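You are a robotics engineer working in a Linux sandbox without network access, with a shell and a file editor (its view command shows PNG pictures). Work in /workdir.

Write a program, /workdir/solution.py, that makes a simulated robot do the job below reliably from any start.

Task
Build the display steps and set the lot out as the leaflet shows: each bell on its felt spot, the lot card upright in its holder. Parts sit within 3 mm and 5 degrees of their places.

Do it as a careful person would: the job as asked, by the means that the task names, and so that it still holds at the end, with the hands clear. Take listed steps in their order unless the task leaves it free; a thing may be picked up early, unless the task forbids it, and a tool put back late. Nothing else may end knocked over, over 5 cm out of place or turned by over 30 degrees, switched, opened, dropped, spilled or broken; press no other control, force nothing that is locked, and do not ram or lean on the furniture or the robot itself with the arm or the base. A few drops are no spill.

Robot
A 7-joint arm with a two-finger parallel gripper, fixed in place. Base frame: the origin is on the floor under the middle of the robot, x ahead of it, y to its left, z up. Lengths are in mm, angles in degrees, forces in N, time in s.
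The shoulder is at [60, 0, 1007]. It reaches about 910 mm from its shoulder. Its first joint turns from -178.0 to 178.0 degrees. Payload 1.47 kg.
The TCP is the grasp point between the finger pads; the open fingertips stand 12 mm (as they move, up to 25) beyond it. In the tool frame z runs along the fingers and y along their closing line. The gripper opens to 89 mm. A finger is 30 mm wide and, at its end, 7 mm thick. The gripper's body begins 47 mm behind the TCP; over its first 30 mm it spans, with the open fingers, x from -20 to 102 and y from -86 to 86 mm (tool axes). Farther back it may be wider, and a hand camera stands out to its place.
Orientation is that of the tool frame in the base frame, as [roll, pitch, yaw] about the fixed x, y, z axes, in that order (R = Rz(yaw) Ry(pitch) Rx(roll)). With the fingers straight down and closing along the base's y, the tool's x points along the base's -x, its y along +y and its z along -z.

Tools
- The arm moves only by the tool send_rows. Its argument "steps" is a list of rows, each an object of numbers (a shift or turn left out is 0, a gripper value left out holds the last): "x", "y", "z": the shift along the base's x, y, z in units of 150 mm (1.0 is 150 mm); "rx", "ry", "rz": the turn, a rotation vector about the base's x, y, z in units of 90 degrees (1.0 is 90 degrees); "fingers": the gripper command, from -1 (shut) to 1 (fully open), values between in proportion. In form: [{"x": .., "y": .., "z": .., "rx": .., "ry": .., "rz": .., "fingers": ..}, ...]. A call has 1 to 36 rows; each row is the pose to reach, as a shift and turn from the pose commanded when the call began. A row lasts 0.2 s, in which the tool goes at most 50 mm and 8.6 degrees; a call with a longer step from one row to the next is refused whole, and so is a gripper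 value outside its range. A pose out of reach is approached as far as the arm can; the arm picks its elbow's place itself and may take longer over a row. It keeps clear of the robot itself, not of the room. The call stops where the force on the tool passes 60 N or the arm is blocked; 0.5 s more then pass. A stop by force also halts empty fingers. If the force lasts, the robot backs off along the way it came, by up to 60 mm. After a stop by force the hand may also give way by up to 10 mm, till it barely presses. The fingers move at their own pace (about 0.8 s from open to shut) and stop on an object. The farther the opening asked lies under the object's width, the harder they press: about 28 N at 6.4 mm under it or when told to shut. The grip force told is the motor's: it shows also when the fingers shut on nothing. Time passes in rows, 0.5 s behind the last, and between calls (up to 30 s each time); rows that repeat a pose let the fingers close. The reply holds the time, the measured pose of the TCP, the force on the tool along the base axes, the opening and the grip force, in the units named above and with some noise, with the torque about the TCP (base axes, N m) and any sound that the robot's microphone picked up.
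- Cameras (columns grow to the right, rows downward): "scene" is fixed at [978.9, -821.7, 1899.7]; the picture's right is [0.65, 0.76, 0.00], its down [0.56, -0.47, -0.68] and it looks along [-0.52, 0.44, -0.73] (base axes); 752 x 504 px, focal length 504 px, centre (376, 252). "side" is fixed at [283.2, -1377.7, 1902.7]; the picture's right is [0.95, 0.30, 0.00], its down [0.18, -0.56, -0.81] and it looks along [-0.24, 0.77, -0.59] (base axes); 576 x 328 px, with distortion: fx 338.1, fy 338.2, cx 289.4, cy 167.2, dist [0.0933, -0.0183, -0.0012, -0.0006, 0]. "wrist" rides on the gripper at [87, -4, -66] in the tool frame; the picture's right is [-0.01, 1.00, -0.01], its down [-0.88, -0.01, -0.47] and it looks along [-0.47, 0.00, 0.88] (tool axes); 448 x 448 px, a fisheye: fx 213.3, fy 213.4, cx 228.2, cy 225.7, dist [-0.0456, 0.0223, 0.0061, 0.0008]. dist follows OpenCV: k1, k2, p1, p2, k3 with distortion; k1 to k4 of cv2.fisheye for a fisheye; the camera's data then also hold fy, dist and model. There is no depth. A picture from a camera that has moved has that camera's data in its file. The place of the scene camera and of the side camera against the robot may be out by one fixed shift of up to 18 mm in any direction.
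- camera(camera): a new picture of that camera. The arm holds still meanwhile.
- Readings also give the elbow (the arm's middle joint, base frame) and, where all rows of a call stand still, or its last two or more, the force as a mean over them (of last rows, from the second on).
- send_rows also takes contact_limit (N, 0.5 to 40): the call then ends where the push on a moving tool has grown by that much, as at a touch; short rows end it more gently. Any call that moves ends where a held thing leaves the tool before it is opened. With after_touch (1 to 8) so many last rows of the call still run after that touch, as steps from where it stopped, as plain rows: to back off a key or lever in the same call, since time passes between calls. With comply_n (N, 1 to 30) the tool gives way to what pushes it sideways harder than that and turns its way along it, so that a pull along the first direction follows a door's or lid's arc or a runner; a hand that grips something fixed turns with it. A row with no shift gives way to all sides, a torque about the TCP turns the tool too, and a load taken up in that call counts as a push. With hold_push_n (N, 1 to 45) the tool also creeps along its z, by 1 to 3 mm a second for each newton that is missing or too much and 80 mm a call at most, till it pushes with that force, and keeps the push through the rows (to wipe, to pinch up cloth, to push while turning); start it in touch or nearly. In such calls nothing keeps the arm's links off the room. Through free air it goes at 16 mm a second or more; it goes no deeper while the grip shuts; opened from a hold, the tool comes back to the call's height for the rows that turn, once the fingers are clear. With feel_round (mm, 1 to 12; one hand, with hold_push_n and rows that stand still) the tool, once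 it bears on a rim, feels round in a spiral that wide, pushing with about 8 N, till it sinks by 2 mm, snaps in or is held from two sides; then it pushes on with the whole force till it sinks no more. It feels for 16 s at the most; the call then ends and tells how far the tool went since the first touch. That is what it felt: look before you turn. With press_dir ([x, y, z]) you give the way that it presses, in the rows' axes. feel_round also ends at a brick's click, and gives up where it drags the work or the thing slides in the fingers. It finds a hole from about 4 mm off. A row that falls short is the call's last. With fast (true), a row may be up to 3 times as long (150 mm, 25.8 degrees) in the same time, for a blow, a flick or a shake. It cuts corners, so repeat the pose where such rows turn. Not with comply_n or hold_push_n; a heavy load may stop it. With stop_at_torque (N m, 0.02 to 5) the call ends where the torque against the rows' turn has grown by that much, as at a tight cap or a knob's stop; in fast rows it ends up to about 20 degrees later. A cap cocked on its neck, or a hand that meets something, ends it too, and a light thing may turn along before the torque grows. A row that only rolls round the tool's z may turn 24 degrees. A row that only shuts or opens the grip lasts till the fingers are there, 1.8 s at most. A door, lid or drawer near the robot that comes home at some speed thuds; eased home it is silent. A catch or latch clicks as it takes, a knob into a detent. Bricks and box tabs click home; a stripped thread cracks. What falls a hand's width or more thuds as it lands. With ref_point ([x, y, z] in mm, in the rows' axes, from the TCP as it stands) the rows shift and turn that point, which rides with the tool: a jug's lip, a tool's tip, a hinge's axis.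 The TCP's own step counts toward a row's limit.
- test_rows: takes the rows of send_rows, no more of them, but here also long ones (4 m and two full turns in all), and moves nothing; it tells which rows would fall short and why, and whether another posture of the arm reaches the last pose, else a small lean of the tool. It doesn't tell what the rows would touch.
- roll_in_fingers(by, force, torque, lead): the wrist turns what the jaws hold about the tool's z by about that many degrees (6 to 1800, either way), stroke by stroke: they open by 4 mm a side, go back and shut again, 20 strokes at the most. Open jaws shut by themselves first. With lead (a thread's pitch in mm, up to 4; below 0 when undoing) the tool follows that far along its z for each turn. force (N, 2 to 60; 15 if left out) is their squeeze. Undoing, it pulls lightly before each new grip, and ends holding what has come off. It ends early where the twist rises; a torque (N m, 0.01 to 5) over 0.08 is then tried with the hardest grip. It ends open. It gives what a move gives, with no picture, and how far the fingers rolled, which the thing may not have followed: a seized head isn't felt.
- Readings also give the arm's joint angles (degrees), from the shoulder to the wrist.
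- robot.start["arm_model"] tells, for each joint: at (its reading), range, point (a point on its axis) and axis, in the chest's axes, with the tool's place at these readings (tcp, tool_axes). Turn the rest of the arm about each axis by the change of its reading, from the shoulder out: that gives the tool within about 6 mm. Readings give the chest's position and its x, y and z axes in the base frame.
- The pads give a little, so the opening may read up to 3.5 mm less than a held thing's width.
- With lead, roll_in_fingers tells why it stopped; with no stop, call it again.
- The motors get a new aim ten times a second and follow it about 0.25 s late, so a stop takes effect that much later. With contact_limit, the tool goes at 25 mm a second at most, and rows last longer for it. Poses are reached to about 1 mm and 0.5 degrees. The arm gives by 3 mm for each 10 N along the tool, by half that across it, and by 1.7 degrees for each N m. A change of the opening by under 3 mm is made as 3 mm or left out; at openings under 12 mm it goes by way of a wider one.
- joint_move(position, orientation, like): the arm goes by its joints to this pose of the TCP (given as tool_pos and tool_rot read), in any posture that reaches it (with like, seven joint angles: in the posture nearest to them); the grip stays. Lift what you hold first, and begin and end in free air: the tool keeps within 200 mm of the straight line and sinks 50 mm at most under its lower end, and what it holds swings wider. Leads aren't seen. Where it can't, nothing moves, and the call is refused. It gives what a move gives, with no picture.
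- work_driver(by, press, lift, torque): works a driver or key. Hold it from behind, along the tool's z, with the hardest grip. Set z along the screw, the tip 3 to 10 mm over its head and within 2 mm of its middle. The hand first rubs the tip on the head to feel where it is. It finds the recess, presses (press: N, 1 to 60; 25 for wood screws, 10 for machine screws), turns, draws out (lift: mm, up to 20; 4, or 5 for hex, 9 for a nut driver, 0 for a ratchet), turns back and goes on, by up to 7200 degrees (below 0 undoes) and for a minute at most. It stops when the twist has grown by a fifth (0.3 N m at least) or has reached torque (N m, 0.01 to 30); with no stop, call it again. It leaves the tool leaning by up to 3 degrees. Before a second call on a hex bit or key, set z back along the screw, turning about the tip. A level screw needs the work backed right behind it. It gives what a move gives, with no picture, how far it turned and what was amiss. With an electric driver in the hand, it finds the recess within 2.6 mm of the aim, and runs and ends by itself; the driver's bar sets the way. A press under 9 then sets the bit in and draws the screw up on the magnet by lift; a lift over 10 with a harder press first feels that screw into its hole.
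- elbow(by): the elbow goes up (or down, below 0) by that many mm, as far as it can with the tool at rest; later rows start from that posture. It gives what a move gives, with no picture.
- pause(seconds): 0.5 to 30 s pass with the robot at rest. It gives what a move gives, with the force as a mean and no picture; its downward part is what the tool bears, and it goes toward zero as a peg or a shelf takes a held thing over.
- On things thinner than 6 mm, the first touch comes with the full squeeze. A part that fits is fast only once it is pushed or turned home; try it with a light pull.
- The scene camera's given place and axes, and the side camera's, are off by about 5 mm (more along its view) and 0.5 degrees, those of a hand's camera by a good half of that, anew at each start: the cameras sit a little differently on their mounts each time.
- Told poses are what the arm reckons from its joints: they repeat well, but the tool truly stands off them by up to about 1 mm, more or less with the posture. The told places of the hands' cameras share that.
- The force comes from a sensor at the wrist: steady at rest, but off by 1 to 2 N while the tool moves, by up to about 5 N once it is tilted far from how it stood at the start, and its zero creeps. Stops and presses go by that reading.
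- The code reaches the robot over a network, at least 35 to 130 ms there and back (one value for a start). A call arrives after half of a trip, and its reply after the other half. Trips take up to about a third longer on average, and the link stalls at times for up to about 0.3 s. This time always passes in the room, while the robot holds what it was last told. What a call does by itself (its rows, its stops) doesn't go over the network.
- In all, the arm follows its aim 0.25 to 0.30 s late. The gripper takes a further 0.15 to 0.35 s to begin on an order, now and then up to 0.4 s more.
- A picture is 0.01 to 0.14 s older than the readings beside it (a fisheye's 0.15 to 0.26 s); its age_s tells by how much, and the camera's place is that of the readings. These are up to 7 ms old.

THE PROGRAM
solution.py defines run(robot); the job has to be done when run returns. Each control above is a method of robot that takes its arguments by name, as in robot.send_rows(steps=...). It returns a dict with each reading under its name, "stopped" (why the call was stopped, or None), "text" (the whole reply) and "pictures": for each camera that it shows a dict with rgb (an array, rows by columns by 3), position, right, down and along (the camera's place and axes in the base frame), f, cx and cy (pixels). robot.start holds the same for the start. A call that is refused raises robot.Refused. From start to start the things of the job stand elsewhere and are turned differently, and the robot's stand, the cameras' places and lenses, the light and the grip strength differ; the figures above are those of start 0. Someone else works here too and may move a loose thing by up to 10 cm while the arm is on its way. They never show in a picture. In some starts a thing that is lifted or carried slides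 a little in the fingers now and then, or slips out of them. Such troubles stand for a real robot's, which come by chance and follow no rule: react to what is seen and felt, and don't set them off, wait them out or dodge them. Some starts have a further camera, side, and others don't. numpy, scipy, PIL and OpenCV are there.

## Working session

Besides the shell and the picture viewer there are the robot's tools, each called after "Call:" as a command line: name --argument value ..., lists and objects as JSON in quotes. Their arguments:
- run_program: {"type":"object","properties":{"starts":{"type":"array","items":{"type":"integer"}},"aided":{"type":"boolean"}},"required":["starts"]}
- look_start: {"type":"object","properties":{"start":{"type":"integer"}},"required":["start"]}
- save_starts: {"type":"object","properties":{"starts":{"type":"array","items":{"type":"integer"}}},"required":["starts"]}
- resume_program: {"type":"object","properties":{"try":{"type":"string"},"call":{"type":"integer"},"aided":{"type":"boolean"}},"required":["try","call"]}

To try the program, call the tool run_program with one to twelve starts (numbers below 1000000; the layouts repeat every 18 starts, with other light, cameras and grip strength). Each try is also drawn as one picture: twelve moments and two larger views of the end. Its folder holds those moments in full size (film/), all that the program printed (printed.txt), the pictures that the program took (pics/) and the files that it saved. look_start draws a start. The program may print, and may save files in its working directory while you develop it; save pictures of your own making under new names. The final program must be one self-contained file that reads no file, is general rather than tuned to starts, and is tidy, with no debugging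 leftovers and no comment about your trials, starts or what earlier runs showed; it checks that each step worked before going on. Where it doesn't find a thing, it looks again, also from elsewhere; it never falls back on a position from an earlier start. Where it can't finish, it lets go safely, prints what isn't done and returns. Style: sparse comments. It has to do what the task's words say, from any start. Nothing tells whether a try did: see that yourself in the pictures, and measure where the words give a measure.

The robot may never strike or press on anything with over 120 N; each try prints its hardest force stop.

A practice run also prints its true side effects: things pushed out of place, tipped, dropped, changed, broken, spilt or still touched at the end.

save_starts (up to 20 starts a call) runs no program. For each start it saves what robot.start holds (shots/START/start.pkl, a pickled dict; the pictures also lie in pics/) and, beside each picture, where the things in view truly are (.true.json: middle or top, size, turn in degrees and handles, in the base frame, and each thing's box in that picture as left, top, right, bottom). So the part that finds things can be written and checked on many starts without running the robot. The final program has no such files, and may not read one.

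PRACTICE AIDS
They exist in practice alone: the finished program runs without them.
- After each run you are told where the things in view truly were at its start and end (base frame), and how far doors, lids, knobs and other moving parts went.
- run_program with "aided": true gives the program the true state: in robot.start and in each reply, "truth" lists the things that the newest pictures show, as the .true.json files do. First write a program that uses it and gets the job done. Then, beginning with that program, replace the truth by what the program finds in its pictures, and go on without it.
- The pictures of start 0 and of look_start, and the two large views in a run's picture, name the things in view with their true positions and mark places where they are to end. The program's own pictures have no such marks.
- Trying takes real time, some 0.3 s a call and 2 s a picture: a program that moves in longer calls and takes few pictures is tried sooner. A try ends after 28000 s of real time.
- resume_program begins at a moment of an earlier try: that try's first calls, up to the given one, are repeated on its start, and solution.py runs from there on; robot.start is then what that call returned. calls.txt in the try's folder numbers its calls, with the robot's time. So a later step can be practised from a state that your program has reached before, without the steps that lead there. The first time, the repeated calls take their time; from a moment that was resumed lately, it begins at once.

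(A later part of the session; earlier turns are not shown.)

View /workdir/out/a.png

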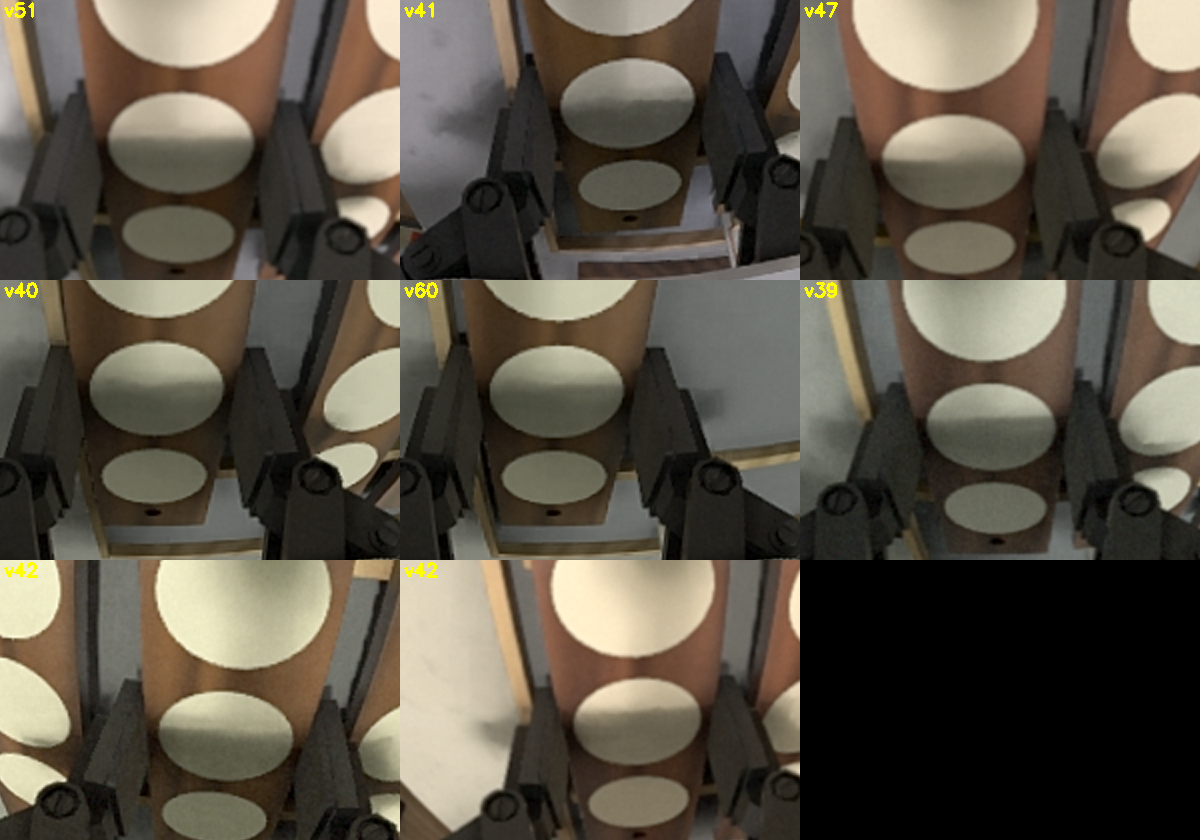

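```bash
cd /workdir && wc -l src/*.py && cat src/10_base.py src/20_arm.py src/30_models.py
```

```text
   96 src/10_base.py
  140 src/20_arm.py
  262 src/30_models.py
  161 src/40_vision.py
  136 src/50_search.py
   97 src/55_colours.py
   49 src/60_grasps.py
  209 src/70_eyes.py
  327 src/80_job.py
   12 src/90_run.py
 1489 total
"""Builds the display steps and sets out the bells and the lot card as the leaflet shows."""
import itertools

import cv2
import numpy as np
from scipy import ndimage
from scipy.optimize import linear_sum_assignment
from scipy.spatial.transform import Rotation

X, Y, Z = np.eye(3)


class Trouble(Exception):
    """A step did not work out."""


class Missing(Trouble):
    """A part is nowhere to be seen."""


class Refusal(Trouble):
    """The robot would not make a move."""


# ---------------------------------------------------------------- geometry

def unit(v):
    return v / (np.linalg.norm(v, axis=-1, keepdims=True) + 1e-12)


def wrap(angle):
    return (angle + 180) % 360 - 180


def azimuth(v):
    return float(np.degrees(np.arctan2(v[1], v[0])))


def heading(angle):
    return np.array([np.cos(np.radians(angle)), np.sin(np.radians(angle)), 0])


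def turn(vector):
    return Rotation.from_rotvec(vector, degrees=True).as_matrix()


def turn_of(matrix):
    return Rotation.from_matrix(matrix).as_rotvec(degrees=True)


def angle_between(a, b):
    return float(np.degrees(np.arccos(np.clip(unit(a) @ unit(b), -1, 1))))


def best(scored):
    """The (score, value) pair with the highest score."""
    return max(scored, key=lambda pair: pair[0])


def downward(camera_side, lean=0):
    """Fingers down with the camera toward an azimuth; lean swings the fingertips that way."""
    return turn(Z * camera_side) @ np.diag([1.0, -1, -1]) @ turn(Y * lean)


class Pose:
    def __init__(self, p=(0, 0, 0), R=None):
        self.p = np.array(p, float)
        self.R = np.eye(3) if R is None else np.array(R, float)

    def __matmul__(self, other):
        return Pose(self(other.p), self.R @ other.R)

    def __call__(self, points):
        return np.asarray(points, float) @ self.R.T + self.p

    def __add__(self, shift):
        return Pose(self.p + shift, self.R)

    def turned(self, vector, pivot):
        """The pose turned about a point that is given in its own frame."""
        R = turn(vector) @ self.R
        return Pose(self(pivot) - R @ pivot, R)

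    @property
    def inv(self):
        return Pose(-self.p @ self.R, self.R.T)

    @property
    def yaw(self):
        return azimuth(self.R[:, 0])

    @property
    def tilt(self):
        return angle_between(self.R[:, 2], Z)


# ---------------------------------------------------------------- arm

OPEN = 89.0


def fingertip(width):
    """How far the fingertips stand beyond the TCP at an opening; they swing on 55 mm links."""
    return np.sqrt(55 ** 2 - (width / 2 - 9) ** 2) - 30.3


class Kinematics:
    def __init__(self, start):
        model = start["arm_model"]
        chest = np.array(start["chest position"])
        self.zero = np.array(model["at"])
        self.limits = np.array(model["range"])
        self.points = np.array(model["point"]) + chest
        self.axes = unit(np.array(model["axis"]))
        self.tool = Pose(model["tcp"] + chest, turn(turn_of(np.array(model["tool_axes"]).T)))
        self.shoulder = self.points[0]

    def forward(self, joints):
        link, points, axes = Pose(), [], []
        for point, axis, R in zip(self.points, self.axes, turn(self.axes * (joints - self.zero)[:, None])):
            points.append(link(point))
            axes.append(link.R @ axis)
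            link = link @ Pose(point - R @ point, R)
        return link @ self.tool, np.array(points), np.array(axes)

    def bearing(self, point):
        return azimuth(point - self.shoulder)

    def solve(self, pose, joints):
        """Joint angles for a pose near the given ones, with the wrist above the tool, or None."""
        ease = np.array([1, 1, 0.3, 1, 0.3, 1, 1])
        for _ in range(16):
            tool, points, axes = self.forward(joints)
            error = np.r_[(pose.p - tool.p) / 300, np.radians(turn_of(pose.R @ tool.R.T))]
            if np.abs(error).max() < 1e-3:
                inside = np.all(np.abs(joints - self.limits.mean(1)) < np.ptp(self.limits, axis=1) / 2 - 10)
                return joints if inside and 36 < joints[3] < 160 and points[5, 2] > tool.p[2] + 40 else None
            jacobian = np.vstack([np.cross(axes, tool.p - points).T / 300, axes.T]) * ease
            step = ease * (jacobian.T @ np.linalg.solve(jacobian @ jacobian.T + 1e-4 * np.eye(6), error))
            joints = joints + np.degrees(step) * min(1, 0.4 / np.abs(step).max())
        return None

    def posture(self, *poses):
        """Elbow-up joint angles for the first pose that lead on through the others, or None."""
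        bearing = self.bearing(poses[0].p)
        roll = wrap(bearing - azimuth(poses[0].R[:, 1]) - 90)
        for swing in (0, 40, -40):
            path = [np.array([bearing - swing / 2, 25, swing, 100, 0, 55, roll])]
            while len(path) <= len(poses) and path[-1] is not None:
                path.append(self.solve(poses[len(path) - 1], path[-1]))
            if path[-1] is not None:
                return path[1]
        return None

    def within_reach(self, pose):
        """The pose, shifted toward the middle of the arm's range as far as need be."""
        middle = self.shoulder + heading(self.bearing(pose.p)) * 480
        way = unit((middle - pose.p) * [1, 1, 0])
        for shift in range(0, 400, 12):
            if self.posture(pose + way * shift) is not None:
                return pose + way * shift
        raise Trouble("a pose is out of reach")


class Arm:
    def __init__(self, robot):
        self.robot = robot
        self.kin = Kinematics(robot.start)
        self.read(robot.start)
        self.aim = self.pose

    def read(self, reply):
        self.reply = reply
        self.pose = Pose(reply["tool_pos"], Rotation.from_euler("xyz", reply["tool_rot"], degrees=True).as_matrix())
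        self.width = reply["grip_width"]

    def call(self, control, **arguments):
        try:
            self.read(getattr(self.robot, control)(**arguments))
        except self.robot.Refused as refusal:
            raise Refusal(f"a move was refused ({refusal})") from refusal
        if self.reply["stopped"]:
            self.aim = self.pose
            if "left the tool" in self.reply["stopped"]:
                raise Trouble("the part slipped out of the fingers")
            if "contact_limit" not in arguments:
                raise Trouble("the arm was stopped on its way")

    @property
    def lag(self):
        """How far the tool stands aside of its aim."""
        return (self.pose.p - self.aim.p) * [1, 1, 0]

    def send(self, poses, **options):
        """Runs through poses, one a row. False if a touch or the arm's reach ended it early."""
        for first in range(0, len(poses), 36):
            batch = poses[first:first + 36]
            rows = [np.r_[(p.p - self.aim.p) / 150, turn_of(p.R @ self.aim.R.T) / 90] for p in batch]
            steps = [dict(zip(("x", "y", "z", "rx", "ry", "rz"), row.tolist())) for row in rows]
            self.call("send_rows", steps=steps, **options)
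            if self.reply["stopped"] or "out of reach" in self.reply["text"]:
                self.aim = self.pose
                return False
            self.aim = batch[-1]
        return True

    def move(self, *goals, step=30.0, **options):
        """Goes in straight lines, by step mm a row."""
        poses, last = [], self.aim
        for goal in goals:
            shift, spin = goal.p - last.p, turn_of(goal.R @ last.R.T)
            count = int(max(np.linalg.norm(shift) / step, np.linalg.norm(spin) / 7) + 0.999)
            poses += [Pose(last.p + shift * k, turn(spin * k) @ last.R) for k in np.arange(1, count + 1) / count]
            last = goal
        return self.send(poses, **options)

    def swing(self, goal, *then):
        """Goes by the joints through free air, into a posture that also serves the poses to come."""
        joints = self.kin.posture(goal, *then)
        if joints is None:
            raise Trouble("a pose is out of reach")
        angles = Rotation.from_matrix(goal.R).as_euler("xyz", degrees=True)
        try:
            self.call("joint_move", position=goal.p.tolist(), orientation=angles.tolist(), like=joints.tolist())
        except Refusal:
            if not self.move(goal):
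                raise
        self.aim = goal

    def grip(self, width):
        self.call("send_rows", steps=[{"fingers": float(np.clip(2 * width / OPEN - 1, -1, 1))}])

    def rest(self):
        self.call("pause", seconds=0.5)


# ---------------------------------------------------------------- the kit
# Proportions of the parts in mm; their common scale is measured from the board.
# Board: origin on its top, card holder toward -y. Other parts: origin under their middle.

BOARD = dict(half_x=112, half_y=108, thick=16, mortise_y=(-36, 74), mortise=(6.3, 15.3),
             holder_y=-91.2, holder=(46, 9, 10), slot=(36, 1.7))
SPAN = 84  # from the middle to a cheek
TENON = 12
CHEEK_X = 6  # half of its thickness
CHEEK_Y = 22  # the cheek's middle on the board
RISERS = (-84, -28, 28)
STEPS = (40, 74, 108)
DOWELS = (-56, 0, 56)
DOWEL = (2.7, 10)  # radius, height
NOTCH = (68.5, 75.5, 83)  # for the brace: from y, to y, floor
BRACE = (100, 3, 48.5)
SLOT = 6.8
TREAD = (100, 26, 9)
HOLE = 3.9
FELT = (52, 21.7, 0.4)  # spacing, radius, thickness
CARD = (35, 1, 50)
BELLS = dict(  # outlines as (height, radius)
    knob=((0, 16.6), (3, 15.4), (10, 13.7), (18, 12.1), (24, 10.3), (27, 4.2), (31, 5.5), (34, 6.5), (40, 6.5), (43.5, 3.5)),
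    enamel=((0, 16.9), (3.7, 16.8), (16, 14.3), (22.7, 13.2), (30, 5.3), (31, 5), (54.6, 5.9), (59, 5.6), (63.5, 2.9)),
    tall=((0, 19.4), (2, 18.6), (6, 17), (14, 14.4), (24, 12.9), (30, 11.3), (34, 7.6), (36, 4.6), (42, 4.5), (55.5, 6.3),
          (67, 6.4), (75, 5.1), (80.4, 5.1), (83.7, 4.1)))
# Leaflet: origin at the middle of its plan, x to the right, y up the sheet.
SHEET = (-310, 110, -45, 252)
PLAN = 0.319  # the plan's scale


def box_edges(lo, hi, bottom=False):
    """Edges as (end, end, one face, other face); a face is its normal times its width."""
    lo, hi = np.array(lo, float), np.array(hi, float)
    size, edges = hi - lo, []
    for axis in range(3):
        i, j = (axis + 1) % 3, (axis + 2) % 3
        for si, sj in itertools.product((-1, 1), repeat=2):
            a = lo.copy()
            a[i], a[j] = (lo, hi)[si > 0][i], (lo, hi)[sj > 0][j]
            b = a.copy()
            b[axis] = hi[axis]
            if bottom or b[2] > lo[2]:
                edges.append((a, b, np.eye(3)[i] * si * size[j], np.eye(3)[j] * sj * size[i]))
    return edges


def outline(corners):
    corners = np.array(corners, float)
    return [(a, b, Z * 99, Z * 99) for a, b in zip(corners, np.roll(corners, -1, 0))]


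def rectangle(x, y, z, half_x, half_y):
    return outline([(x + i * half_x, y + j * half_y, z) for i, j in ((-1, -1), (1, -1), (1, 1), (-1, 1))])


def circle(x, y, z, radius, count):
    radius /= np.cos(np.pi / count)
    return outline([(x, y, z) + radius * heading(360 * k / count) for k in range(count)])


def plate_edges(profile, along, across, half):
    """Edges of an upright plate with an anticlockwise (along, z) profile."""
    points = [along * a + Z * z for a, z in profile]
    sides = [b - a for a, b in zip(points, points[1:] + points[:1])]
    faces = [along * (d @ Z) - Z * (d @ along) for d in sides]
    edges = []
    for k, (a, d) in enumerate(zip(points, sides)):
        edges.append((a - across * half, a + across * half, faces[k - 1], faces[k]))
        for side in (across, -across):
            edges.append((a + side * half, a + d + side * half, side * 40, unit(faces[k]) * 2 * half))
    return edges


class Shape:
    """Points along a part's edges, boxes that fill it, and the feet of its dowels."""

    def __init__(self, edges, boxes, scale, spacing=3.0, dowels=()):
        rows = []
        for a, b, first, second in edges:
            length = np.linalg.norm(b - a)
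            count = max(int(length / spacing), 1 if first @ second > 0 else 8)
            for k in (np.arange(count) + 0.5) / count - 0.5:
                rows.append(((a + b) / 2 + unit(b - a) * k * (length - 1.2), unit(b - a), first, second))
        self.points, self.tangents, *self.faces = np.array(rows).transpose(1, 0, 2)
        self.points = self.points * scale
        self.boxes = np.array(boxes, float) * scale
        self.dowels, self.scale = np.array(dowels) * scale, scale

    def seen_from(self, eye, focal):
        """Points and tangents of the edges that face the eye and do not merge with a neighbour."""
        sight = eye - self.points
        widths = np.array([(face * sight).sum(1) for face in self.faces]) * focal / (sight ** 2).sum(1)
        keep = (widths.max(0) > 0) & ((widths.min(0) <= 0) | (widths.min(0) > 3))
        points, tangents = [self.points[keep]], [self.tangents[keep]]
        radius, height = np.array(DOWEL) * self.scale
        for foot in self.dowels:
            if np.linalg.norm(eye - foot) < focal * radius / 2.5:
                side = azimuth(eye - foot)
                for angle, level in [(a, k) for a in (-90, 90) for k in (0.2, 0.4, 0.6, 0.8)]:
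                    points.append([foot + heading(side + angle) * radius + Z * height * level])
                    tangents.append([Z])
                for angle in range(-60, 61, 20):
                    out = heading(side + angle) * radius
                    points.append([foot + out, foot - out + Z * height])
                    tangents.append([heading(side + angle + 90)] * 2)
        return np.vstack(points), np.vstack(tangents)

    def level_edges(self):
        keep = (np.abs(self.tangents[:, 2]) < 0.1) & (np.maximum(self.faces[0][:, 2], self.faces[1][:, 2]) > 0)
        return self.points[keep], self.tangents[keep]

    def hides(self, eye, points):
        return blocked(eye, points, self.boxes + [[0.3], [-0.3]])


class Bell:
    """A body of revolution; its edges are its outline as seen from the eye."""

    def __init__(self, kind, scale):
        self.kind = kind
        self.heights, self.radii = np.array(BELLS[kind], float).T * scale
        self.shoulder = self.heights[self.radii > 8 * scale].max()
        sizes = (0.8 * self.radii[0], 8), (0.6 * self.radii[0], self.shoulder), (5, self.heights[-1])
        self.boxes = np.array([((-r, -r, 0), (r, r, z)) for r, z in sizes])
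        self.points = np.array([heading(a) * r + Z * z for z, r in zip(self.heights, self.radii) for a in range(0, 360, 30)])
        lying = Pose(R=turn(Y * dict(knob=104, enamel=101, tall=100)[kind]))
        self.lying = lying + (-self.heights[-1] / 3, 0, -lying(self.points)[:, 2].min())

    def seen_from(self, eye, focal):
        z, r = np.r_[0, self.heights, self.heights[-1]], np.r_[0, self.radii, 0]
        dz, dr = np.diff(z), np.diff(r)
        outward = np.array([heading(a) for a in np.arange(0, 360, 7.5)])
        facing = dz[:, None] * (outward @ eye - r[:-1, None]) > (dr * (eye[2] - z[:-1]))[:, None]
        convex = dr[:-1] * dz[1:] > dz[:-1] * dr[1:]
        ring, spoke = np.nonzero((facing[:-1] != facing[1:]) & convex[:, None])
        keep = (self.radii[ring] > 9) | (spoke % 2 == 0)
        ring, spoke = ring[keep], spoke[keep]
        points = [outward[spoke] * self.radii[ring, None] + Z * self.heights[ring, None]]
        tangents = [np.cross(Z, outward[spoke])]
        height = np.arange(1.1, z[-1], 2.5)
        part = np.searchsorted(z, height) - 1
        radius, flare = np.interp(height, z, r), dr[part] / dz[part]
        cosine = (radius + flare * (eye[2] - height)) / (np.hypot(*eye[:2]) + 1e-9)
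        height, radius, flare, cosine = (a[np.abs(cosine) < 1, None] for a in (height, radius, flare, cosine))
        for side in (-90, 90):
            out = cosine * heading(azimuth(eye)) + np.sqrt(1 - cosine ** 2) * heading(azimuth(eye) + side)
            points.append(out * radius + Z * height)
            tangents.append(unit(np.cross(out - Z * flare, eye - points[-1])))
        return np.vstack(points), np.vstack(tangents)

    def level_edges(self):
        top = self.heights[-1]
        rings = [(z, np.interp(z, self.heights, self.radii)) for z in (1, 12, 20, *np.arange(top - 4, 0.6 * top, -8))]
        marks = [(heading(a) * r + Z * z, heading(a + 90)) for z, r in rings for a in range(0, 360, 6 if z < 5 else 15)]
        return np.array(marks).transpose(1, 0, 2)

    def hides(self, eye, points):
        probes = points[:, None] + unit(eye - points)[:, None] * np.arange(4, 90, 4.0)[:, None]
        radius = np.interp(probes[..., 2], self.heights, self.radii, left=0, right=0)
        return (np.hypot(probes[..., 0], probes[..., 1]) < radius - 0.3).any(1)


def blocked(eye, points, boxes):
    """Which sight lines from the eye to the points cross one of the boxes."""
    cuts = (boxes[None] - eye) / (points - eye + 1e-9)[:, None, None]
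    enter, leave = cuts.min(2).max(2), cuts.max(2).min(2)
    return ((enter < leave) & (enter < 1) & (leave > 0)).any(1)


def board_shape(scale):
    b = BOARD
    hx, hy, hz = b["holder"]
    boxes = [((-b["half_x"], -b["half_y"], -b["thick"]), (b["half_x"], b["half_y"], 0)),
             ((-hx, b["holder_y"] - hy, 0), (hx, b["holder_y"] + hy, hz))]
    edges = box_edges(*boxes[0]) + box_edges(*boxes[1]) + rectangle(0, b["holder_y"], hz, *b["slot"])
    for x, y in itertools.product((-SPAN, SPAN), b["mortise_y"]):
        edges += rectangle(x, y, 0, *b["mortise"]) * 2
    return Shape(edges, boxes, scale)


def cheek_shape(scale):
    (y0, y1, y2), (z0, z1, z2), (n0, n1, floor) = RISERS, STEPS, NOTCH
    tenons = [(y - CHEEK_Y + dy, z) for y in BOARD["mortise_y"] for dy, z in ((-15, TENON), (-15, 0), (15, 0), (15, TENON))]
    profile = [(y0, TENON), *tenons, (-y0, TENON), (-y0, z2), (n1, z2), (n1, floor), (n0, floor), (n0, z2),
               (y2, z2), (y2, z1), (y1, z1), (y1, z0), (y0, z0)]
    blocks = [(y0, -y0, TENON, z0), (y1, -y0, TENON, z1), (y2, -y0, TENON, floor), (y2, n0, z1, z2), (n1, -y0, z1, z2)]
    boxes = [((-CHEEK_X, a, c), (CHEEK_X, b, d)) for a, b, c, d in blocks]
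    boxes += [((-2, y - 2, z), (2, y + 2, z + DOWEL[1])) for y, z in zip(DOWELS, STEPS)]
    return Shape(plate_edges(profile, Y, X, CHEEK_X), boxes, scale, dowels=[(0, y, z) for y, z in zip(DOWELS, STEPS)])


def brace_shape(scale):
    x, y, z = BRACE
    inner, outer = SPAN - SLOT, SPAN + SLOT
    right = [(inner, 0), (inner, z / 2), (outer, z / 2), (outer, 0), (x, 0), (x, z)]
    profile = right + [(-a, b) for a, b in right[::-1]]
    boxes = [((a, -y, c), (b, y, z)) for a, b, c in ((-inner, inner, 0), (-x, x, z / 2), (-x, -outer, 0), (outer, x, 0))]
    return Shape(plate_edges(profile, X, Y, y), boxes, scale, spacing=5.0)


def tread_shape(scale):
    x, y, z = TREAD
    box = ((-x, -y, 0), (x, y, z))
    edges = box_edges(*box)
    for k in (-1, 0, 1):
        edges += circle(k * FELT[0], 0, z + FELT[2], FELT[1], 40)
    for k in (-1, 1):
        edges += circle(k * SPAN, 0, z, HOLE, 12)
    return Shape(edges, [box], scale)


def card_shape(scale):
    x, y, z = CARD
    box = ((-x, -y, 0), (x, y, z))
    return Shape(box_edges(*box), [box], scale)


def leaflet_shape(plan_only=False):
    x0, x1, y0, y1 = SHEET
    edges = rectangle(0, 0, 0, BOARD["half_x"] * PLAN, BOARD["half_y"] * PLAN) * 3
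    if not plan_only:
        edges += rectangle((x0 + x1) / 2, (y0 + y1) / 2, 0, (x1 - x0) / 2, (y1 - y0) / 2)
    return Shape(edges, [((x0, y0, -3), (x1, y1, 0))], 1.0, spacing=4.0)


def shape_of(kind, scale):
    if kind in BELLS:
        return Bell(kind, scale)
    return dict(board=board_shape, cheek=cheek_shape, brace=brace_shape, tread=tread_shape, card=card_shape)[kind](scale)


class Thing:
    """A thing in the room; its riders are the parts set on it."""

    def __init__(self, name, shape, pose, support=0.0):
        self.name, self.shape, self.pose, self.support = name, shape, pose, support
        self.kind = name.split()[-1]
        self.riders = []

    @property
    def points(self):
        return self.pose(self.shape.points)

    @property
    def foot(self):
        return min(self.pose.p[2], self.points[:, 2].min())

    @property
    def fallen(self):
        return self.pose.tilt > 45

    @property
    def seen(self):
        return self.support > (0.28 if self.name.startswith("nickel") else 0.48)

    def move_to(self, pose):
        for rider in self.riders:
            rider.pose = pose @ self.pose.inv @ rider.pose
        self.pose = pose
```

```bash
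cd /workdir && cat src/40_vision.py src/50_search.py src/55_colours.py src/60_grasps.py
```

```text
# ---------------------------------------------------------------- pictures

def sample(image, pixels):
    flat = pixels.reshape(-1, 2).astype(np.float32)
    padded = np.pad(flat, ((0, -len(flat) % 512 + 512), (0, 0))).reshape(-1, 512, 2)
    values = cv2.remap(image, padded, None, cv2.INTER_LINEAR)
    return values.reshape(len(padded) * 512, -1)[:len(flat)].reshape(pixels.shape[:-1] + image.shape[2:])


class View:
    """A picture of the hand camera. mount holds the correction of its told place."""

    def __init__(self, picture, tool, width, mount):
        self.rgb = picture["rgb"].astype(np.float32)
        self.smooth = cv2.GaussianBlur(self.rgb, (0, 0), 0.7)
        axes = np.c_[picture["right"], picture["down"], picture["along"]]
        self.told = Pose(picture["position"], turn(turn_of(axes)))
        self.focal = np.array([picture["f"], picture["fy"]])
        self.centre = np.array([picture["cx"], picture["cy"]])
        self.lens = np.r_[picture["dist"][::-1], 1]
        self.tool, self.width, self.mount = tool, width, mount

    @property
    def pose(self):
        return self.told @ self.mount

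    def project(self, points):
        local = self.pose.inv(points)
        radius = np.hypot(local[..., 0], local[..., 1]) + 1e-9
        angle = np.arctan2(radius, local[..., 2])
        return local[..., :2] * (angle * np.polyval(self.lens, angle ** 2) / radius)[..., None] * self.focal + self.centre

    def rays(self, pixels):
        flat = (np.asarray(pixels, float) - self.centre) / self.focal
        bent = angle = np.linalg.norm(flat, axis=-1, keepdims=True)
        for _ in range(10):
            angle = bent / np.polyval(self.lens, angle ** 2)
        return np.concatenate([unit(flat) * np.sin(angle), np.cos(angle)], -1) @ self.pose.R.T

    def shows(self, points):
        """Which points lie in the picture and are not behind the gripper."""
        flat = points.reshape(-1, 3)
        size = np.array(self.rgb.shape[1::-1])
        pixels = self.project(flat)
        inside = np.linalg.norm(pixels - self.centre, axis=1) < 0.5 * size[0] - 4
        inside &= np.all(np.abs(pixels - size / 2) < size / 2 - 6, axis=1)
        eye, local = self.tool.inv(self.pose.p), self.tool.inv(flat[inside])
        half, tip = self.width / 2, fingertip(self.width)
        hand = [((-60, -90, -120), (28, 90, -45.5))]
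        for inner, outer, begin, end in ((-1, 12, 36, -1.5), (3, 18, 90, 12), (3, 44, 90, 36)):
            for y0, y1 in ((half + inner, half + outer), (-half - outer, -half - inner)):
                hand.append(((-17, y0, tip - begin), (17, y1, tip - end)))
        inside[inside] = ~blocked(eye, local, np.array(hand, float))
        return inside.reshape(points.shape[:-1])


def visible_edges(view, thing, others):
    eye, edges = view.pose.p, []
    for part in [thing] + thing.riders:
        local_eye = part.pose.inv(eye)
        points, tangents = part.shape.seen_from(local_eye, view.focal[0])
        keep = ~part.shape.hides(local_eye, points)
        points, tangents = part.pose(points[keep]), tangents[keep] @ part.pose.R.T
        keep = view.shows(points) & ~covered(eye, points, [t for t in others if t is not part])
        edges.append(np.array([points[keep], tangents[keep]]))
    return np.concatenate(edges, 1)


def covered(eye, points, things):
    hidden = np.zeros(len(points), bool)
    for thing in things:
        back = thing.pose.inv
        hidden |= blocked(back(eye), back(points), thing.shape.boxes + [[-1, -1, 0], [1, 1, -1]])
    return hidden


def measure_edges(view, points, tangents, reach):
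    """For each edge point: the offset in px to the picture's edge, its strength, and px per mm of a shift."""
    pixels = view.project(points)
    jacobian = np.stack([view.project(points + axis * 0.1) - pixels for axis in (X, Y, Z)], -1) / 0.1
    along = unit((jacobian * tangents[:, None]).sum(-1))
    normal = along[:, ::-1] * [1, -1]
    offsets = np.arange(-reach - 1, reach + 1.01, 0.5)
    line = pixels[:, None] + normal[:, None] * offsets[:, None]
    profile = sum(sample(view.smooth, line + along[:, None] * k) for k in (-1.3, 0, 1.3)) / 3
    change = (profile[:, 2:] - profile[:, :-2]) / (profile.mean(1, keepdims=True) + 25)
    grey = change.mean(-1)
    slope = np.sqrt(grey ** 2 + 2 * ((change - grey[..., None]) ** 2).sum(-1))
    before, here, after = slope[:, :-2], slope[:, 1:-1], slope[:, 2:]
    offsets = offsets[2:-2]
    merit = (here >= before) * (here > after) * here / (here + 0.1) * np.exp(-(offsets / reach) ** 2)
    pick = np.arange(len(points)), merit.argmax(1)
    fine = 0.25 * (before[pick] - after[pick]) / np.minimum(before[pick] - 2 * here[pick] + after[pick], -1e-9)
    strength = (merit[pick] > 0) * here[pick] ** 2 / (here[pick] ** 2 + 0.04 ** 2)
    return offsets[pick[1]] + np.clip(fine, -0.5, 0.5), strength, (jacobian * normal[:, :, None]).sum(1)


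FLAT = (30, 30, 0, 0, 0, 20)  # freedom of a fit: mm along and degrees about the base's x, y, z
LEVEL = (30, 30, 10, 0, 0, 20)
UPRIGHT = (30, 30, 0, 0, 0, 0)


def robust_step(jacobian, offsets, strength, tolerance, spread, gone):
    """Least squares that shrugs off stray edges; spread holds the parameters near where they began."""
    hold = np.diag(1 / (np.asarray(spread, float) ** 2 + 1e-10))
    step = np.zeros(jacobian.shape[1])
    for width in (2, 1.4, 1, 1):
        weight = strength / (1 + ((offsets - jacobian @ step) / (tolerance * width)) ** 2) ** 2
        step = np.linalg.solve(jacobian.T @ (jacobian * weight[:, None]) + hold, jacobian.T @ (weight * offsets) - hold @ gone)
    return step


def fit(thing, views, freedom, others=(), reaches=(6, 4, 3, 2, 2), frame=None):
    """Moves a thing onto its edges in the views, as freely as allowed along and about the frame's axes."""
    frame, gone = frame or Pose(thing.pose.p), np.zeros(6)
    for reach in reaches:
        rows = []
        for view in views:
            points, tangents = visible_edges(view, thing, others)
            offsets, strength, gain = measure_edges(view, points, tangents, reach)
            rows.append(np.c_[gain @ frame.R, np.radians(np.cross(points - frame.p, gain)) @ frame.R, offsets, strength])
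        rows = np.vstack(rows)
        step = robust_step(rows[:, :6], rows[:, 6], rows[:, 7], reach / 2.5, freedom, gone)
        gone += step
        thing.move_to(frame @ Pose(step[:3], turn(step[3:])) @ frame.inv @ thing.pose)
    return support(thing, views, others)


def support(thing, views, others=()):
    """The share of a thing's visible edges that the views confirm."""
    found, expected = 0, 0
    for view in views:
        offsets, strength, _ = measure_edges(view, *visible_edges(view, thing, others), 3)
        found += (strength * np.exp(-(offsets / 1.2) ** 2)).sum()
        expected += len(offsets)
    return found / max(expected, 20)


def calibrate(board, scale, views, reaches, loose=1.0):
    """Fits the board's pose, the kit's scale and the camera's place on the hand together."""
    mount = views[0].mount
    spread = np.r_[30, 30, 30, 0, 0, 20, 0.1, loose * np.array([3, 3, 5, 0.4, 0.4, 0.4])]
    gone = np.r_[np.zeros(7), mount.p, turn_of(mount.R)]
    for reach in reaches:
        rows = []
        for view in views:
            points, tangents = visible_edges(view, board, ())
            offsets, strength, gain = measure_edges(view, points, tangents, reach)
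            arm, eye = points - board.pose.p, view.pose
            rows.append(np.c_[gain, np.radians(np.cross(arm, gain)), (arm * gain).sum(1), -gain @ eye.R,
                              -np.radians(np.cross(points - eye.p, gain)) @ eye.R, offsets, strength])
        rows = np.vstack(rows)
        step = robust_step(rows[:, :13], rows[:, 13], rows[:, 14], reach / 2.5, spread, gone)
        gone += step
        scale *= 1 + step[6]
        board.pose, board.shape = Pose(board.pose.p + step[:3], turn(step[3:6]) @ board.pose.R), board_shape(scale)
        mount.p, mount.R = mount(step[7:10]), mount.R @ turn(step[10:])
    board.support = support(board, views)
    return scale


# ---------------------------------------------------------------- finding things

def edge_field(image):
    """The direction of edges as a doubled angle; its length tells how clear they are."""
    log = np.log(image + 25)
    grey = log.mean(2, keepdims=True)
    channels = np.concatenate([grey, 1.8 * (log - grey)], 2)
    gy, gx = np.gradient(channels, axis=(0, 1))
    tensor = np.stack([(gx * gx - gy * gy).sum(2), (2 * gx * gy).sum(2), (gx * gx + gy * gy).sum(2)], 2)
    return tensor[..., :2] / (0.5 * tensor[..., 2:] + 0.5 * cv2.dilate(tensor[..., 2], None)[..., None] + 0.03 ** 2)


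def shade_field(image):
    """How much brighter or darker than its surroundings each place is."""
    grey = np.log(image.mean(2) + 15)
    return np.tanh(2 * (grey - cv2.GaussianBlur(grey, (0, 0), 14)))[..., None]


class Map:
    """Views laid on level planes around a place; what truly lies at a plane's height agrees in all of them."""

    def __init__(self, views, centre, half, cell):
        self.views, self.cell = views, cell
        self.corner = np.r_[np.asarray(centre)[:2] - half, 0]
        self.size = int(2 * half / cell / 4) * 4

    def images(self, height):
        steps = (np.arange(self.size // 4) * 4 + 1.5) * self.cell
        points = self.corner + Z * height + X * steps[:, None] + Y * steps[:, None, None]
        for view in self.views:
            seen = cv2.erode(view.shows(points).astype(np.float32), None)
            pixels, seen = (cv2.resize(a, (self.size, self.size)) for a in (view.project(points), seen))
            yield sample(view.smooth, pixels), seen[..., None]

    def field(self, height, kind):
        total, count = 0, 0
        for image, seen in self.images(height):
            total, count = total + kind(image) * seen, count + seen
        return (total / np.maximum(count, min(1.5, len(self.views)))).astype(np.float32)

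    def agreement(self, height):
        fields = [edge_field(image) * seen for image, seen in self.images(height)]
        return sum((a * b).mean() for a, b in itertools.combinations(fields, 2))

    def match(self, base, points, weights, kind, yaws):
        """The best score and yaw at each place, for marks whose weights(yaw) are compared with a field."""
        levels = np.round(points[:, 2] / 3)
        fields = {k: self.field(base + points[levels == k, 2].mean(), kind) for k in set(levels)}
        best, best_yaw = np.full((2, self.size, self.size), -9.0)
        for yaw in yaws:
            cells = np.round(points @ turn(Z * yaw).T / self.cell).astype(int)[:, 1::-1]
            middle, marks, score = np.abs(cells).max(0), weights(yaw) / len(points), 0
            for level, field in fields.items():
                kernel = np.zeros((*(2 * middle + 1), field.shape[2]), np.float32)
                np.add.at(kernel, tuple((cells + middle)[levels == level].T), marks[levels == level])
                for image, part in zip(cv2.split(field), cv2.split(kernel)):
                    score = score + cv2.filter2D(image, -1, part, borderType=cv2.BORDER_CONSTANT)
            best_yaw[score > best] = yaw
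            best = np.maximum(best, score)
        return best, best_yaw

    def peaks(self, score, yaws, base, count, apart):
        rows, columns = np.nonzero(score == ndimage.maximum_filter(score, int(2 * apart / self.cell) + 1))
        order = np.argsort(-score[rows, columns])[:count]
        return [Pose(self.corner + (c * self.cell, r * self.cell, base), turn(Z * yaws[r, c]))
                for r, c in zip(rows[order], columns[order])]

    def candidates(self, shape, base, yaws, count, apart=20, rest=Pose()):
        """Likely poses of a shape: upright by its level edges, in another rest by its outline from above."""
        points, tangents = shape.seen_from(rest.inv(Z * 300), 200) if rest.tilt > 45 else shape.level_edges()
        points, tangents = rest(points), tangents @ rest.R.T

        def weights(yaw):
            doubled = 2 * (np.arctan2(tangents[:, 1], tangents[:, 0]) + np.radians(yaw + 90))
            return np.c_[np.cos(doubled), np.sin(doubled)]

        scores = self.match(base, points, weights, edge_field, yaws)
        return [pose @ rest for pose in self.peaks(*scores, base, count, apart)]


def find(name, shape, area, base, yaws, count, others):
    """Fitted candidates with their support, the best first."""
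    found = []
    for pose in area.candidates(shape, base, yaws, count):
        thing = Thing(name, shape, pose)
        thing.support = fit(thing, area.views, (30, 30, 1, 0, 0, 20), others, (4, 3, 2, 2))
        found.append(thing)
    return sorted(found, key=lambda thing: -thing.support)


def settle(thing, levels, views, others):
    """Puts a thing on the level that it fits best; the first is preferred."""
    before, tried = support(thing, views, others), []
    for thing.pose in [thing.pose + Z * (level - thing.foot) for level in levels]:
        tried.append((fit(thing, views, FLAT, others, (4, 3, 2, 2)) - 0.06 * bool(tried), thing.pose))
    score, thing.pose = best(tried)
    thing.support += score - before


def work_height(views, centre):
    """The height at which the views agree best."""
    eye = np.mean([view.pose.p[2] for view in views])
    coarse = max(eye - np.geomspace(250, 800, 45), key=lambda z: Map(views, centre, eye - z, (eye - z) / 75).agreement(z))
    return max(coarse + np.arange(-15, 16, 3), key=Map(views, centre, 400, 3).agreement)


def find_board(views):
    """The board and the kit's scale, before anything about the place is known."""
    centre = np.mean([view.pose.p for view in views], 0)
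    height, found = work_height(views, centre), []
    for guess in (0.93, 0.99):
        for pose in Map(views, centre, 600, 3.5).candidates(board_shape(guess), height + 4, np.arange(0, 360, 3), 2, 60):
            for quarter in (0, 90, 180, 270):
                board = Thing("board", board_shape(guess), pose @ Pose(R=turn(Z * quarter)))
                found.append((board, calibrate(board, guess, views, (6, 5, 4, 3, 2), loose=0)))
    return max(found, key=lambda pair: pair[0].support)


def find_leaflet(views, centre, table):
    """Finds the sheet by the two dark pictures on the white of its lowest row."""
    slope = Pose(R=turn(X * 60))
    grid = np.array([(x, y, 0) for x in range(-288, 95, 6) for y in (-26, -13, 0, 13, 26)], float)
    dark = (np.abs(grid[:, 0]) < 34) | ((np.abs(grid[:, 0] + 202) < 22) & (grid[:, 1] < 5))
    light = (np.abs(grid[:, 0]) > 41) & (np.abs(grid[:, 0] + 202) > 42)
    weights = (light * np.where(np.abs(grid[:, 0]) < 70, 2, 0.6) - 2 * dark)[:, None]
    area, base = Map(views, centre, 700, 4), table - slope(Y * SHEET[2])[2]
    scores = area.match(base, slope(grid), lambda yaw: weights, shade_field, azimuth(centre) - np.arange(0, 180, 2))
    found = []
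    for pose in area.peaks(*scores, base, 4, 40):
        leaflet = Thing("leaflet", leaflet_shape(), pose @ slope)
        fit(leaflet, views, FLAT, (), (8, 6, 4))
        leaflet.support = fit(leaflet, views, LEVEL, (), (4, 3, 2))
        found.append(leaflet)
    return max(found, key=lambda thing: thing.support)


# ---------------------------------------------------------------- telling the bells apart

TINTS = dict(  # log(red / green) and log(blue / green) against white paper
    brass=(0.16, -0.56), nickel=(-0.02, 0.02), copper=(0.45, -0.32),
    blue=(-0.23, 0.39), red=(0.71, -0.22), green=(-0.34, -0.5))
ROWS = (("knob", ("brass", "nickel", "copper")), ("enamel", ("blue", "red", "green")), ("tall", ("brass", "nickel", "copper")))
HANDLES = dict(enamel=TINTS["brass"], tall=(0.26, -0.23))


def tint(colours, white):
    red, green, blue = np.log(np.median(colours, 0) / white + 0.08)
    return np.array([red - green, blue - green])


def tint_error(seen, wanted, vivid=(0.7, 1.4)):
    wanted = np.array(wanted)
    return np.linalg.norm(seen - wanted * np.clip(seen @ wanted / (wanted @ wanted), *vivid))


def read_plan(view, leaflet):
    """The bells' names by row (front first) and column, the paper's colour and the worst misfit."""
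    def colours(points):
        return sample(view.rgb, view.project(leaflet.pose(points)))

    white = np.median(colours([(x, y, 0) for x in (-44, -42, 42, 44) for y in range(-30, 31, 5)]), 0)
    ring = np.array([heading(a) * r for a in range(0, 360, 20) for r in (2.8, 3.6)])
    plan, misfit = [], 0
    for y, (kind, finishes) in zip(DOWELS, ROWS):
        seen = [tint(colours(ring + (X * k * FELT[0] + Y * (y + CHEEK_Y)) * PLAN), white) for k in (-1, 0, 1)]
        cost = np.array([[tint_error(spot, TINTS[finish], (0.4, 0.9)) for finish in finishes] for spot in seen])
        spots, picks = linear_sum_assignment(cost)
        plan.append([f"{finishes[k]} {kind}" for k in picks])
        misfit = max(misfit, cost[spots, picks].max())
    return plan, white, misfit


def bell_colours(bell, heights, views, others):
    """Per view, the colours on the near side of a bell at some heights."""
    colours = []
    for view in views:
        side = azimuth(bell.pose.inv(view.pose.p))
        points = bell.pose([heading(side + a) * np.interp(z, bell.shape.heights, bell.shape.radii) + Z * z
                            for z in heights for a in range(-70, 71, 10)])
        keep = view.shows(points) & ~covered(view.pose.p, points, [t for t in others if t is not bell])
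        if keep.mean() > 0.5:
            colours.append(sample(view.smooth, view.project(points[keep])))
    return colours


def bell_likeness(bell, views, others, white):
    """How well a fitted bell answers to each name of its kind: by outline, colours and the gleam of nickel."""
    shape, scores = bell.shape, {}
    body, dome, handle = (bell_colours(bell, heights, views, others) for heights in (
        (10, 14, 18, 21), shape.shoulder + np.arange(-4, 5), shape.heights[-1] - np.array([3, 6, 9])))
    if min(len(body), len(dome), len(handle)) < min(2, len(views)):
        return scores
    gleam = np.log(np.median([c.mean(1).max() for c in dome]) / np.median(np.vstack(body)))
    for finish in dict(ROWS)[shape.kind]:
        errors = [tint_error(tint(np.vstack(seen), white), wanted) / (0.2 + 0.9 * np.linalg.norm(wanted))
                  for seen, wanted in ((body, TINTS[finish]), (handle, HANDLES.get(shape.kind, TINTS[finish])))]
        scores[f"{finish} {shape.kind}"] = (bell.support - errors[0] ** 2 - 0.4 * errors[1] ** 2
                                            + (finish == "nickel") * (min(gleam, 0.4) - 0.3))
    return scores


def bell_candidates(shape, area, base, others, fallen):
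    spots = np.array([heading(a) * r + Z * shape.shoulder for r in (3, 7, 15, 19) for a in range(0, 360, 20)])
    bright = np.where(np.hypot(spots[:, :1], spots[:, 1:2]) < 10, 1, -1)
    poses = area.candidates(shape, base, [0], 16)
    poses += area.peaks(*area.match(base, spots, lambda yaw: bright, shade_field, [0]), base, 8, 20)
    if fallen:
        poses += area.candidates(shape, base, range(0, 360, 10), 24, 10, shape.lying)
    for pose in poses:
        bell = Thing(shape.kind, shape, pose)
        bell.support = fit(bell, area.views, FLAT if bell.fallen else UPRIGHT, others)
        if bell.fallen:
            bell.support = fit(bell, area.views, (30, 30, 1, 1, 1, 20), others, (3, 2, 2))
            bell.pose = Pose(bell.pose.p, turn(Z * azimuth(bell.pose.R[:, 2])) @ turn(Y * bell.pose.tilt))
        yield bell


def name_bells(names, candidates, views, others, white):
    """The best candidate for each name; its support allows for the colours."""
    places = []
    for bell in candidates:
        place = next((p for p in places if np.linalg.norm(p[0] - bell.pose(Z * 15)) < 25), None)
        if place is None:
            place = (bell.pose(Z * 15), {})
            places.append(place)
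        for name, score in bell_likeness(bell, views, others, white).items():
            if name not in place[1] or score > place[1][name].support:
                place[1][name] = Thing(name, bell.shape, bell.pose, score)
    scores = np.array([[found[name].support if name in found else -9 for _, found in places] for name in names])
    rows, columns = linear_sum_assignment(np.maximum(scores, 0), maximize=True)
    return [places[c][1][names[r]] for r, c in zip(rows, columns) if scores[r, c] > 0]


# ---------------------------------------------------------------- grasps

HOLDS = dict(  # y and z of the fingertips, side of the camera, width between the pads
    cheek=((38, 80, -90, 12), (38, 80, 90, 12), (56, 82, 0, 56), (56, 82, 180, 56)),
    brace=((0, 28, 0, 6),), tread=((0, -5, 0, 52),), card=((0, 33, 0, 2),),
    knob=((0, 28.5, 0, 13.5),), enamel=((0, 38, 0, 11.5),), tall=((0, 52, 0, 13.5),))
LEANS = (0, 10, -10, 15, -15, 20, -20, 25, -25, 30, 35, 40)
FINGER = ((7, 0), (12, 17), (18, 39), (32, 48), (46, 58))  # thickness from a distance behind the tip on
STAND_UP = ((0, 85), (-8, 85), (8, 85), (0, 75), (-8, 75), (-8, 68))  # leans to take a fallen bell and to set it down
BODY = (((-38, 0, -200), (40, 60, -47)), ((0, 0, -110), (110, 30, -52)), ((-55, 0, -300), (55, 60, -150)))
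SLACK = dict(tread=7, card=14)  # of the open fingers
DEPTHS = dict(cheek=TENON, brace=BRACE[2], tread=11, card=BOARD["holder"][2])  # of the joints
JOINTS = dict(  # how high a part may be felt to stand when it is in, and its play along the pads
    cheek=(4.5, 0.7), brace=(9, 1.1), tread=(4, 1.3))
SLIDE = dict(  # how freely a held part is refitted: along the pads and downward (mm), about the closing line (degrees)
    cheek=(0.3, 2, 2), brace=(1, 2, 0.15), tread=(1, 2, 2), card=(0, 0, 0))


def turns_of(kind):
    """The turns about its upright axis that leave a part looking the same."""
    return range(0, 360, 15) if kind in BELLS else (0,) if kind == "cheek" else (0, 180)


class Grasp:
    """The tool's pose in a part's frame."""

    def __init__(self, kind, hold, lean, scale):
        y, z, side, width = hold
        self.width, self.lean = width * scale, lean
        self.opening = self.width + SLACK.get(kind, 16)
        self.pad = Z * (fingertip(self.width) - 12)
        R = downward(side, lean)
        self.pose = Pose((0, y * scale, z * scale + (15 if lean > 60 else 12)) - R @ self.pad, R)

    def frame(self, tool):
        """An upright frame between the pads, y along the closing line."""
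        return Pose(tool(self.pad), turn(Z * (azimuth(tool.R[:, 1]) - 90)))


def clearance(tool, opening, things):
    """The least distance between the hand and the things."""
    half, tip = opening / 2, fingertip(opening)
    hand = [((-15, half, -47), (15, half + reach, tip - end)) for reach, end in FINGER]
    hand = np.array(hand + list(BODY))
    points = tool.inv(np.vstack([thing.points for thing in things]))[:, None]
    points[..., 1] = np.abs(points[..., 1])
    return np.linalg.norm(points - np.clip(points, hand[:, 0], hand[:, 1]), axis=2).min()
```

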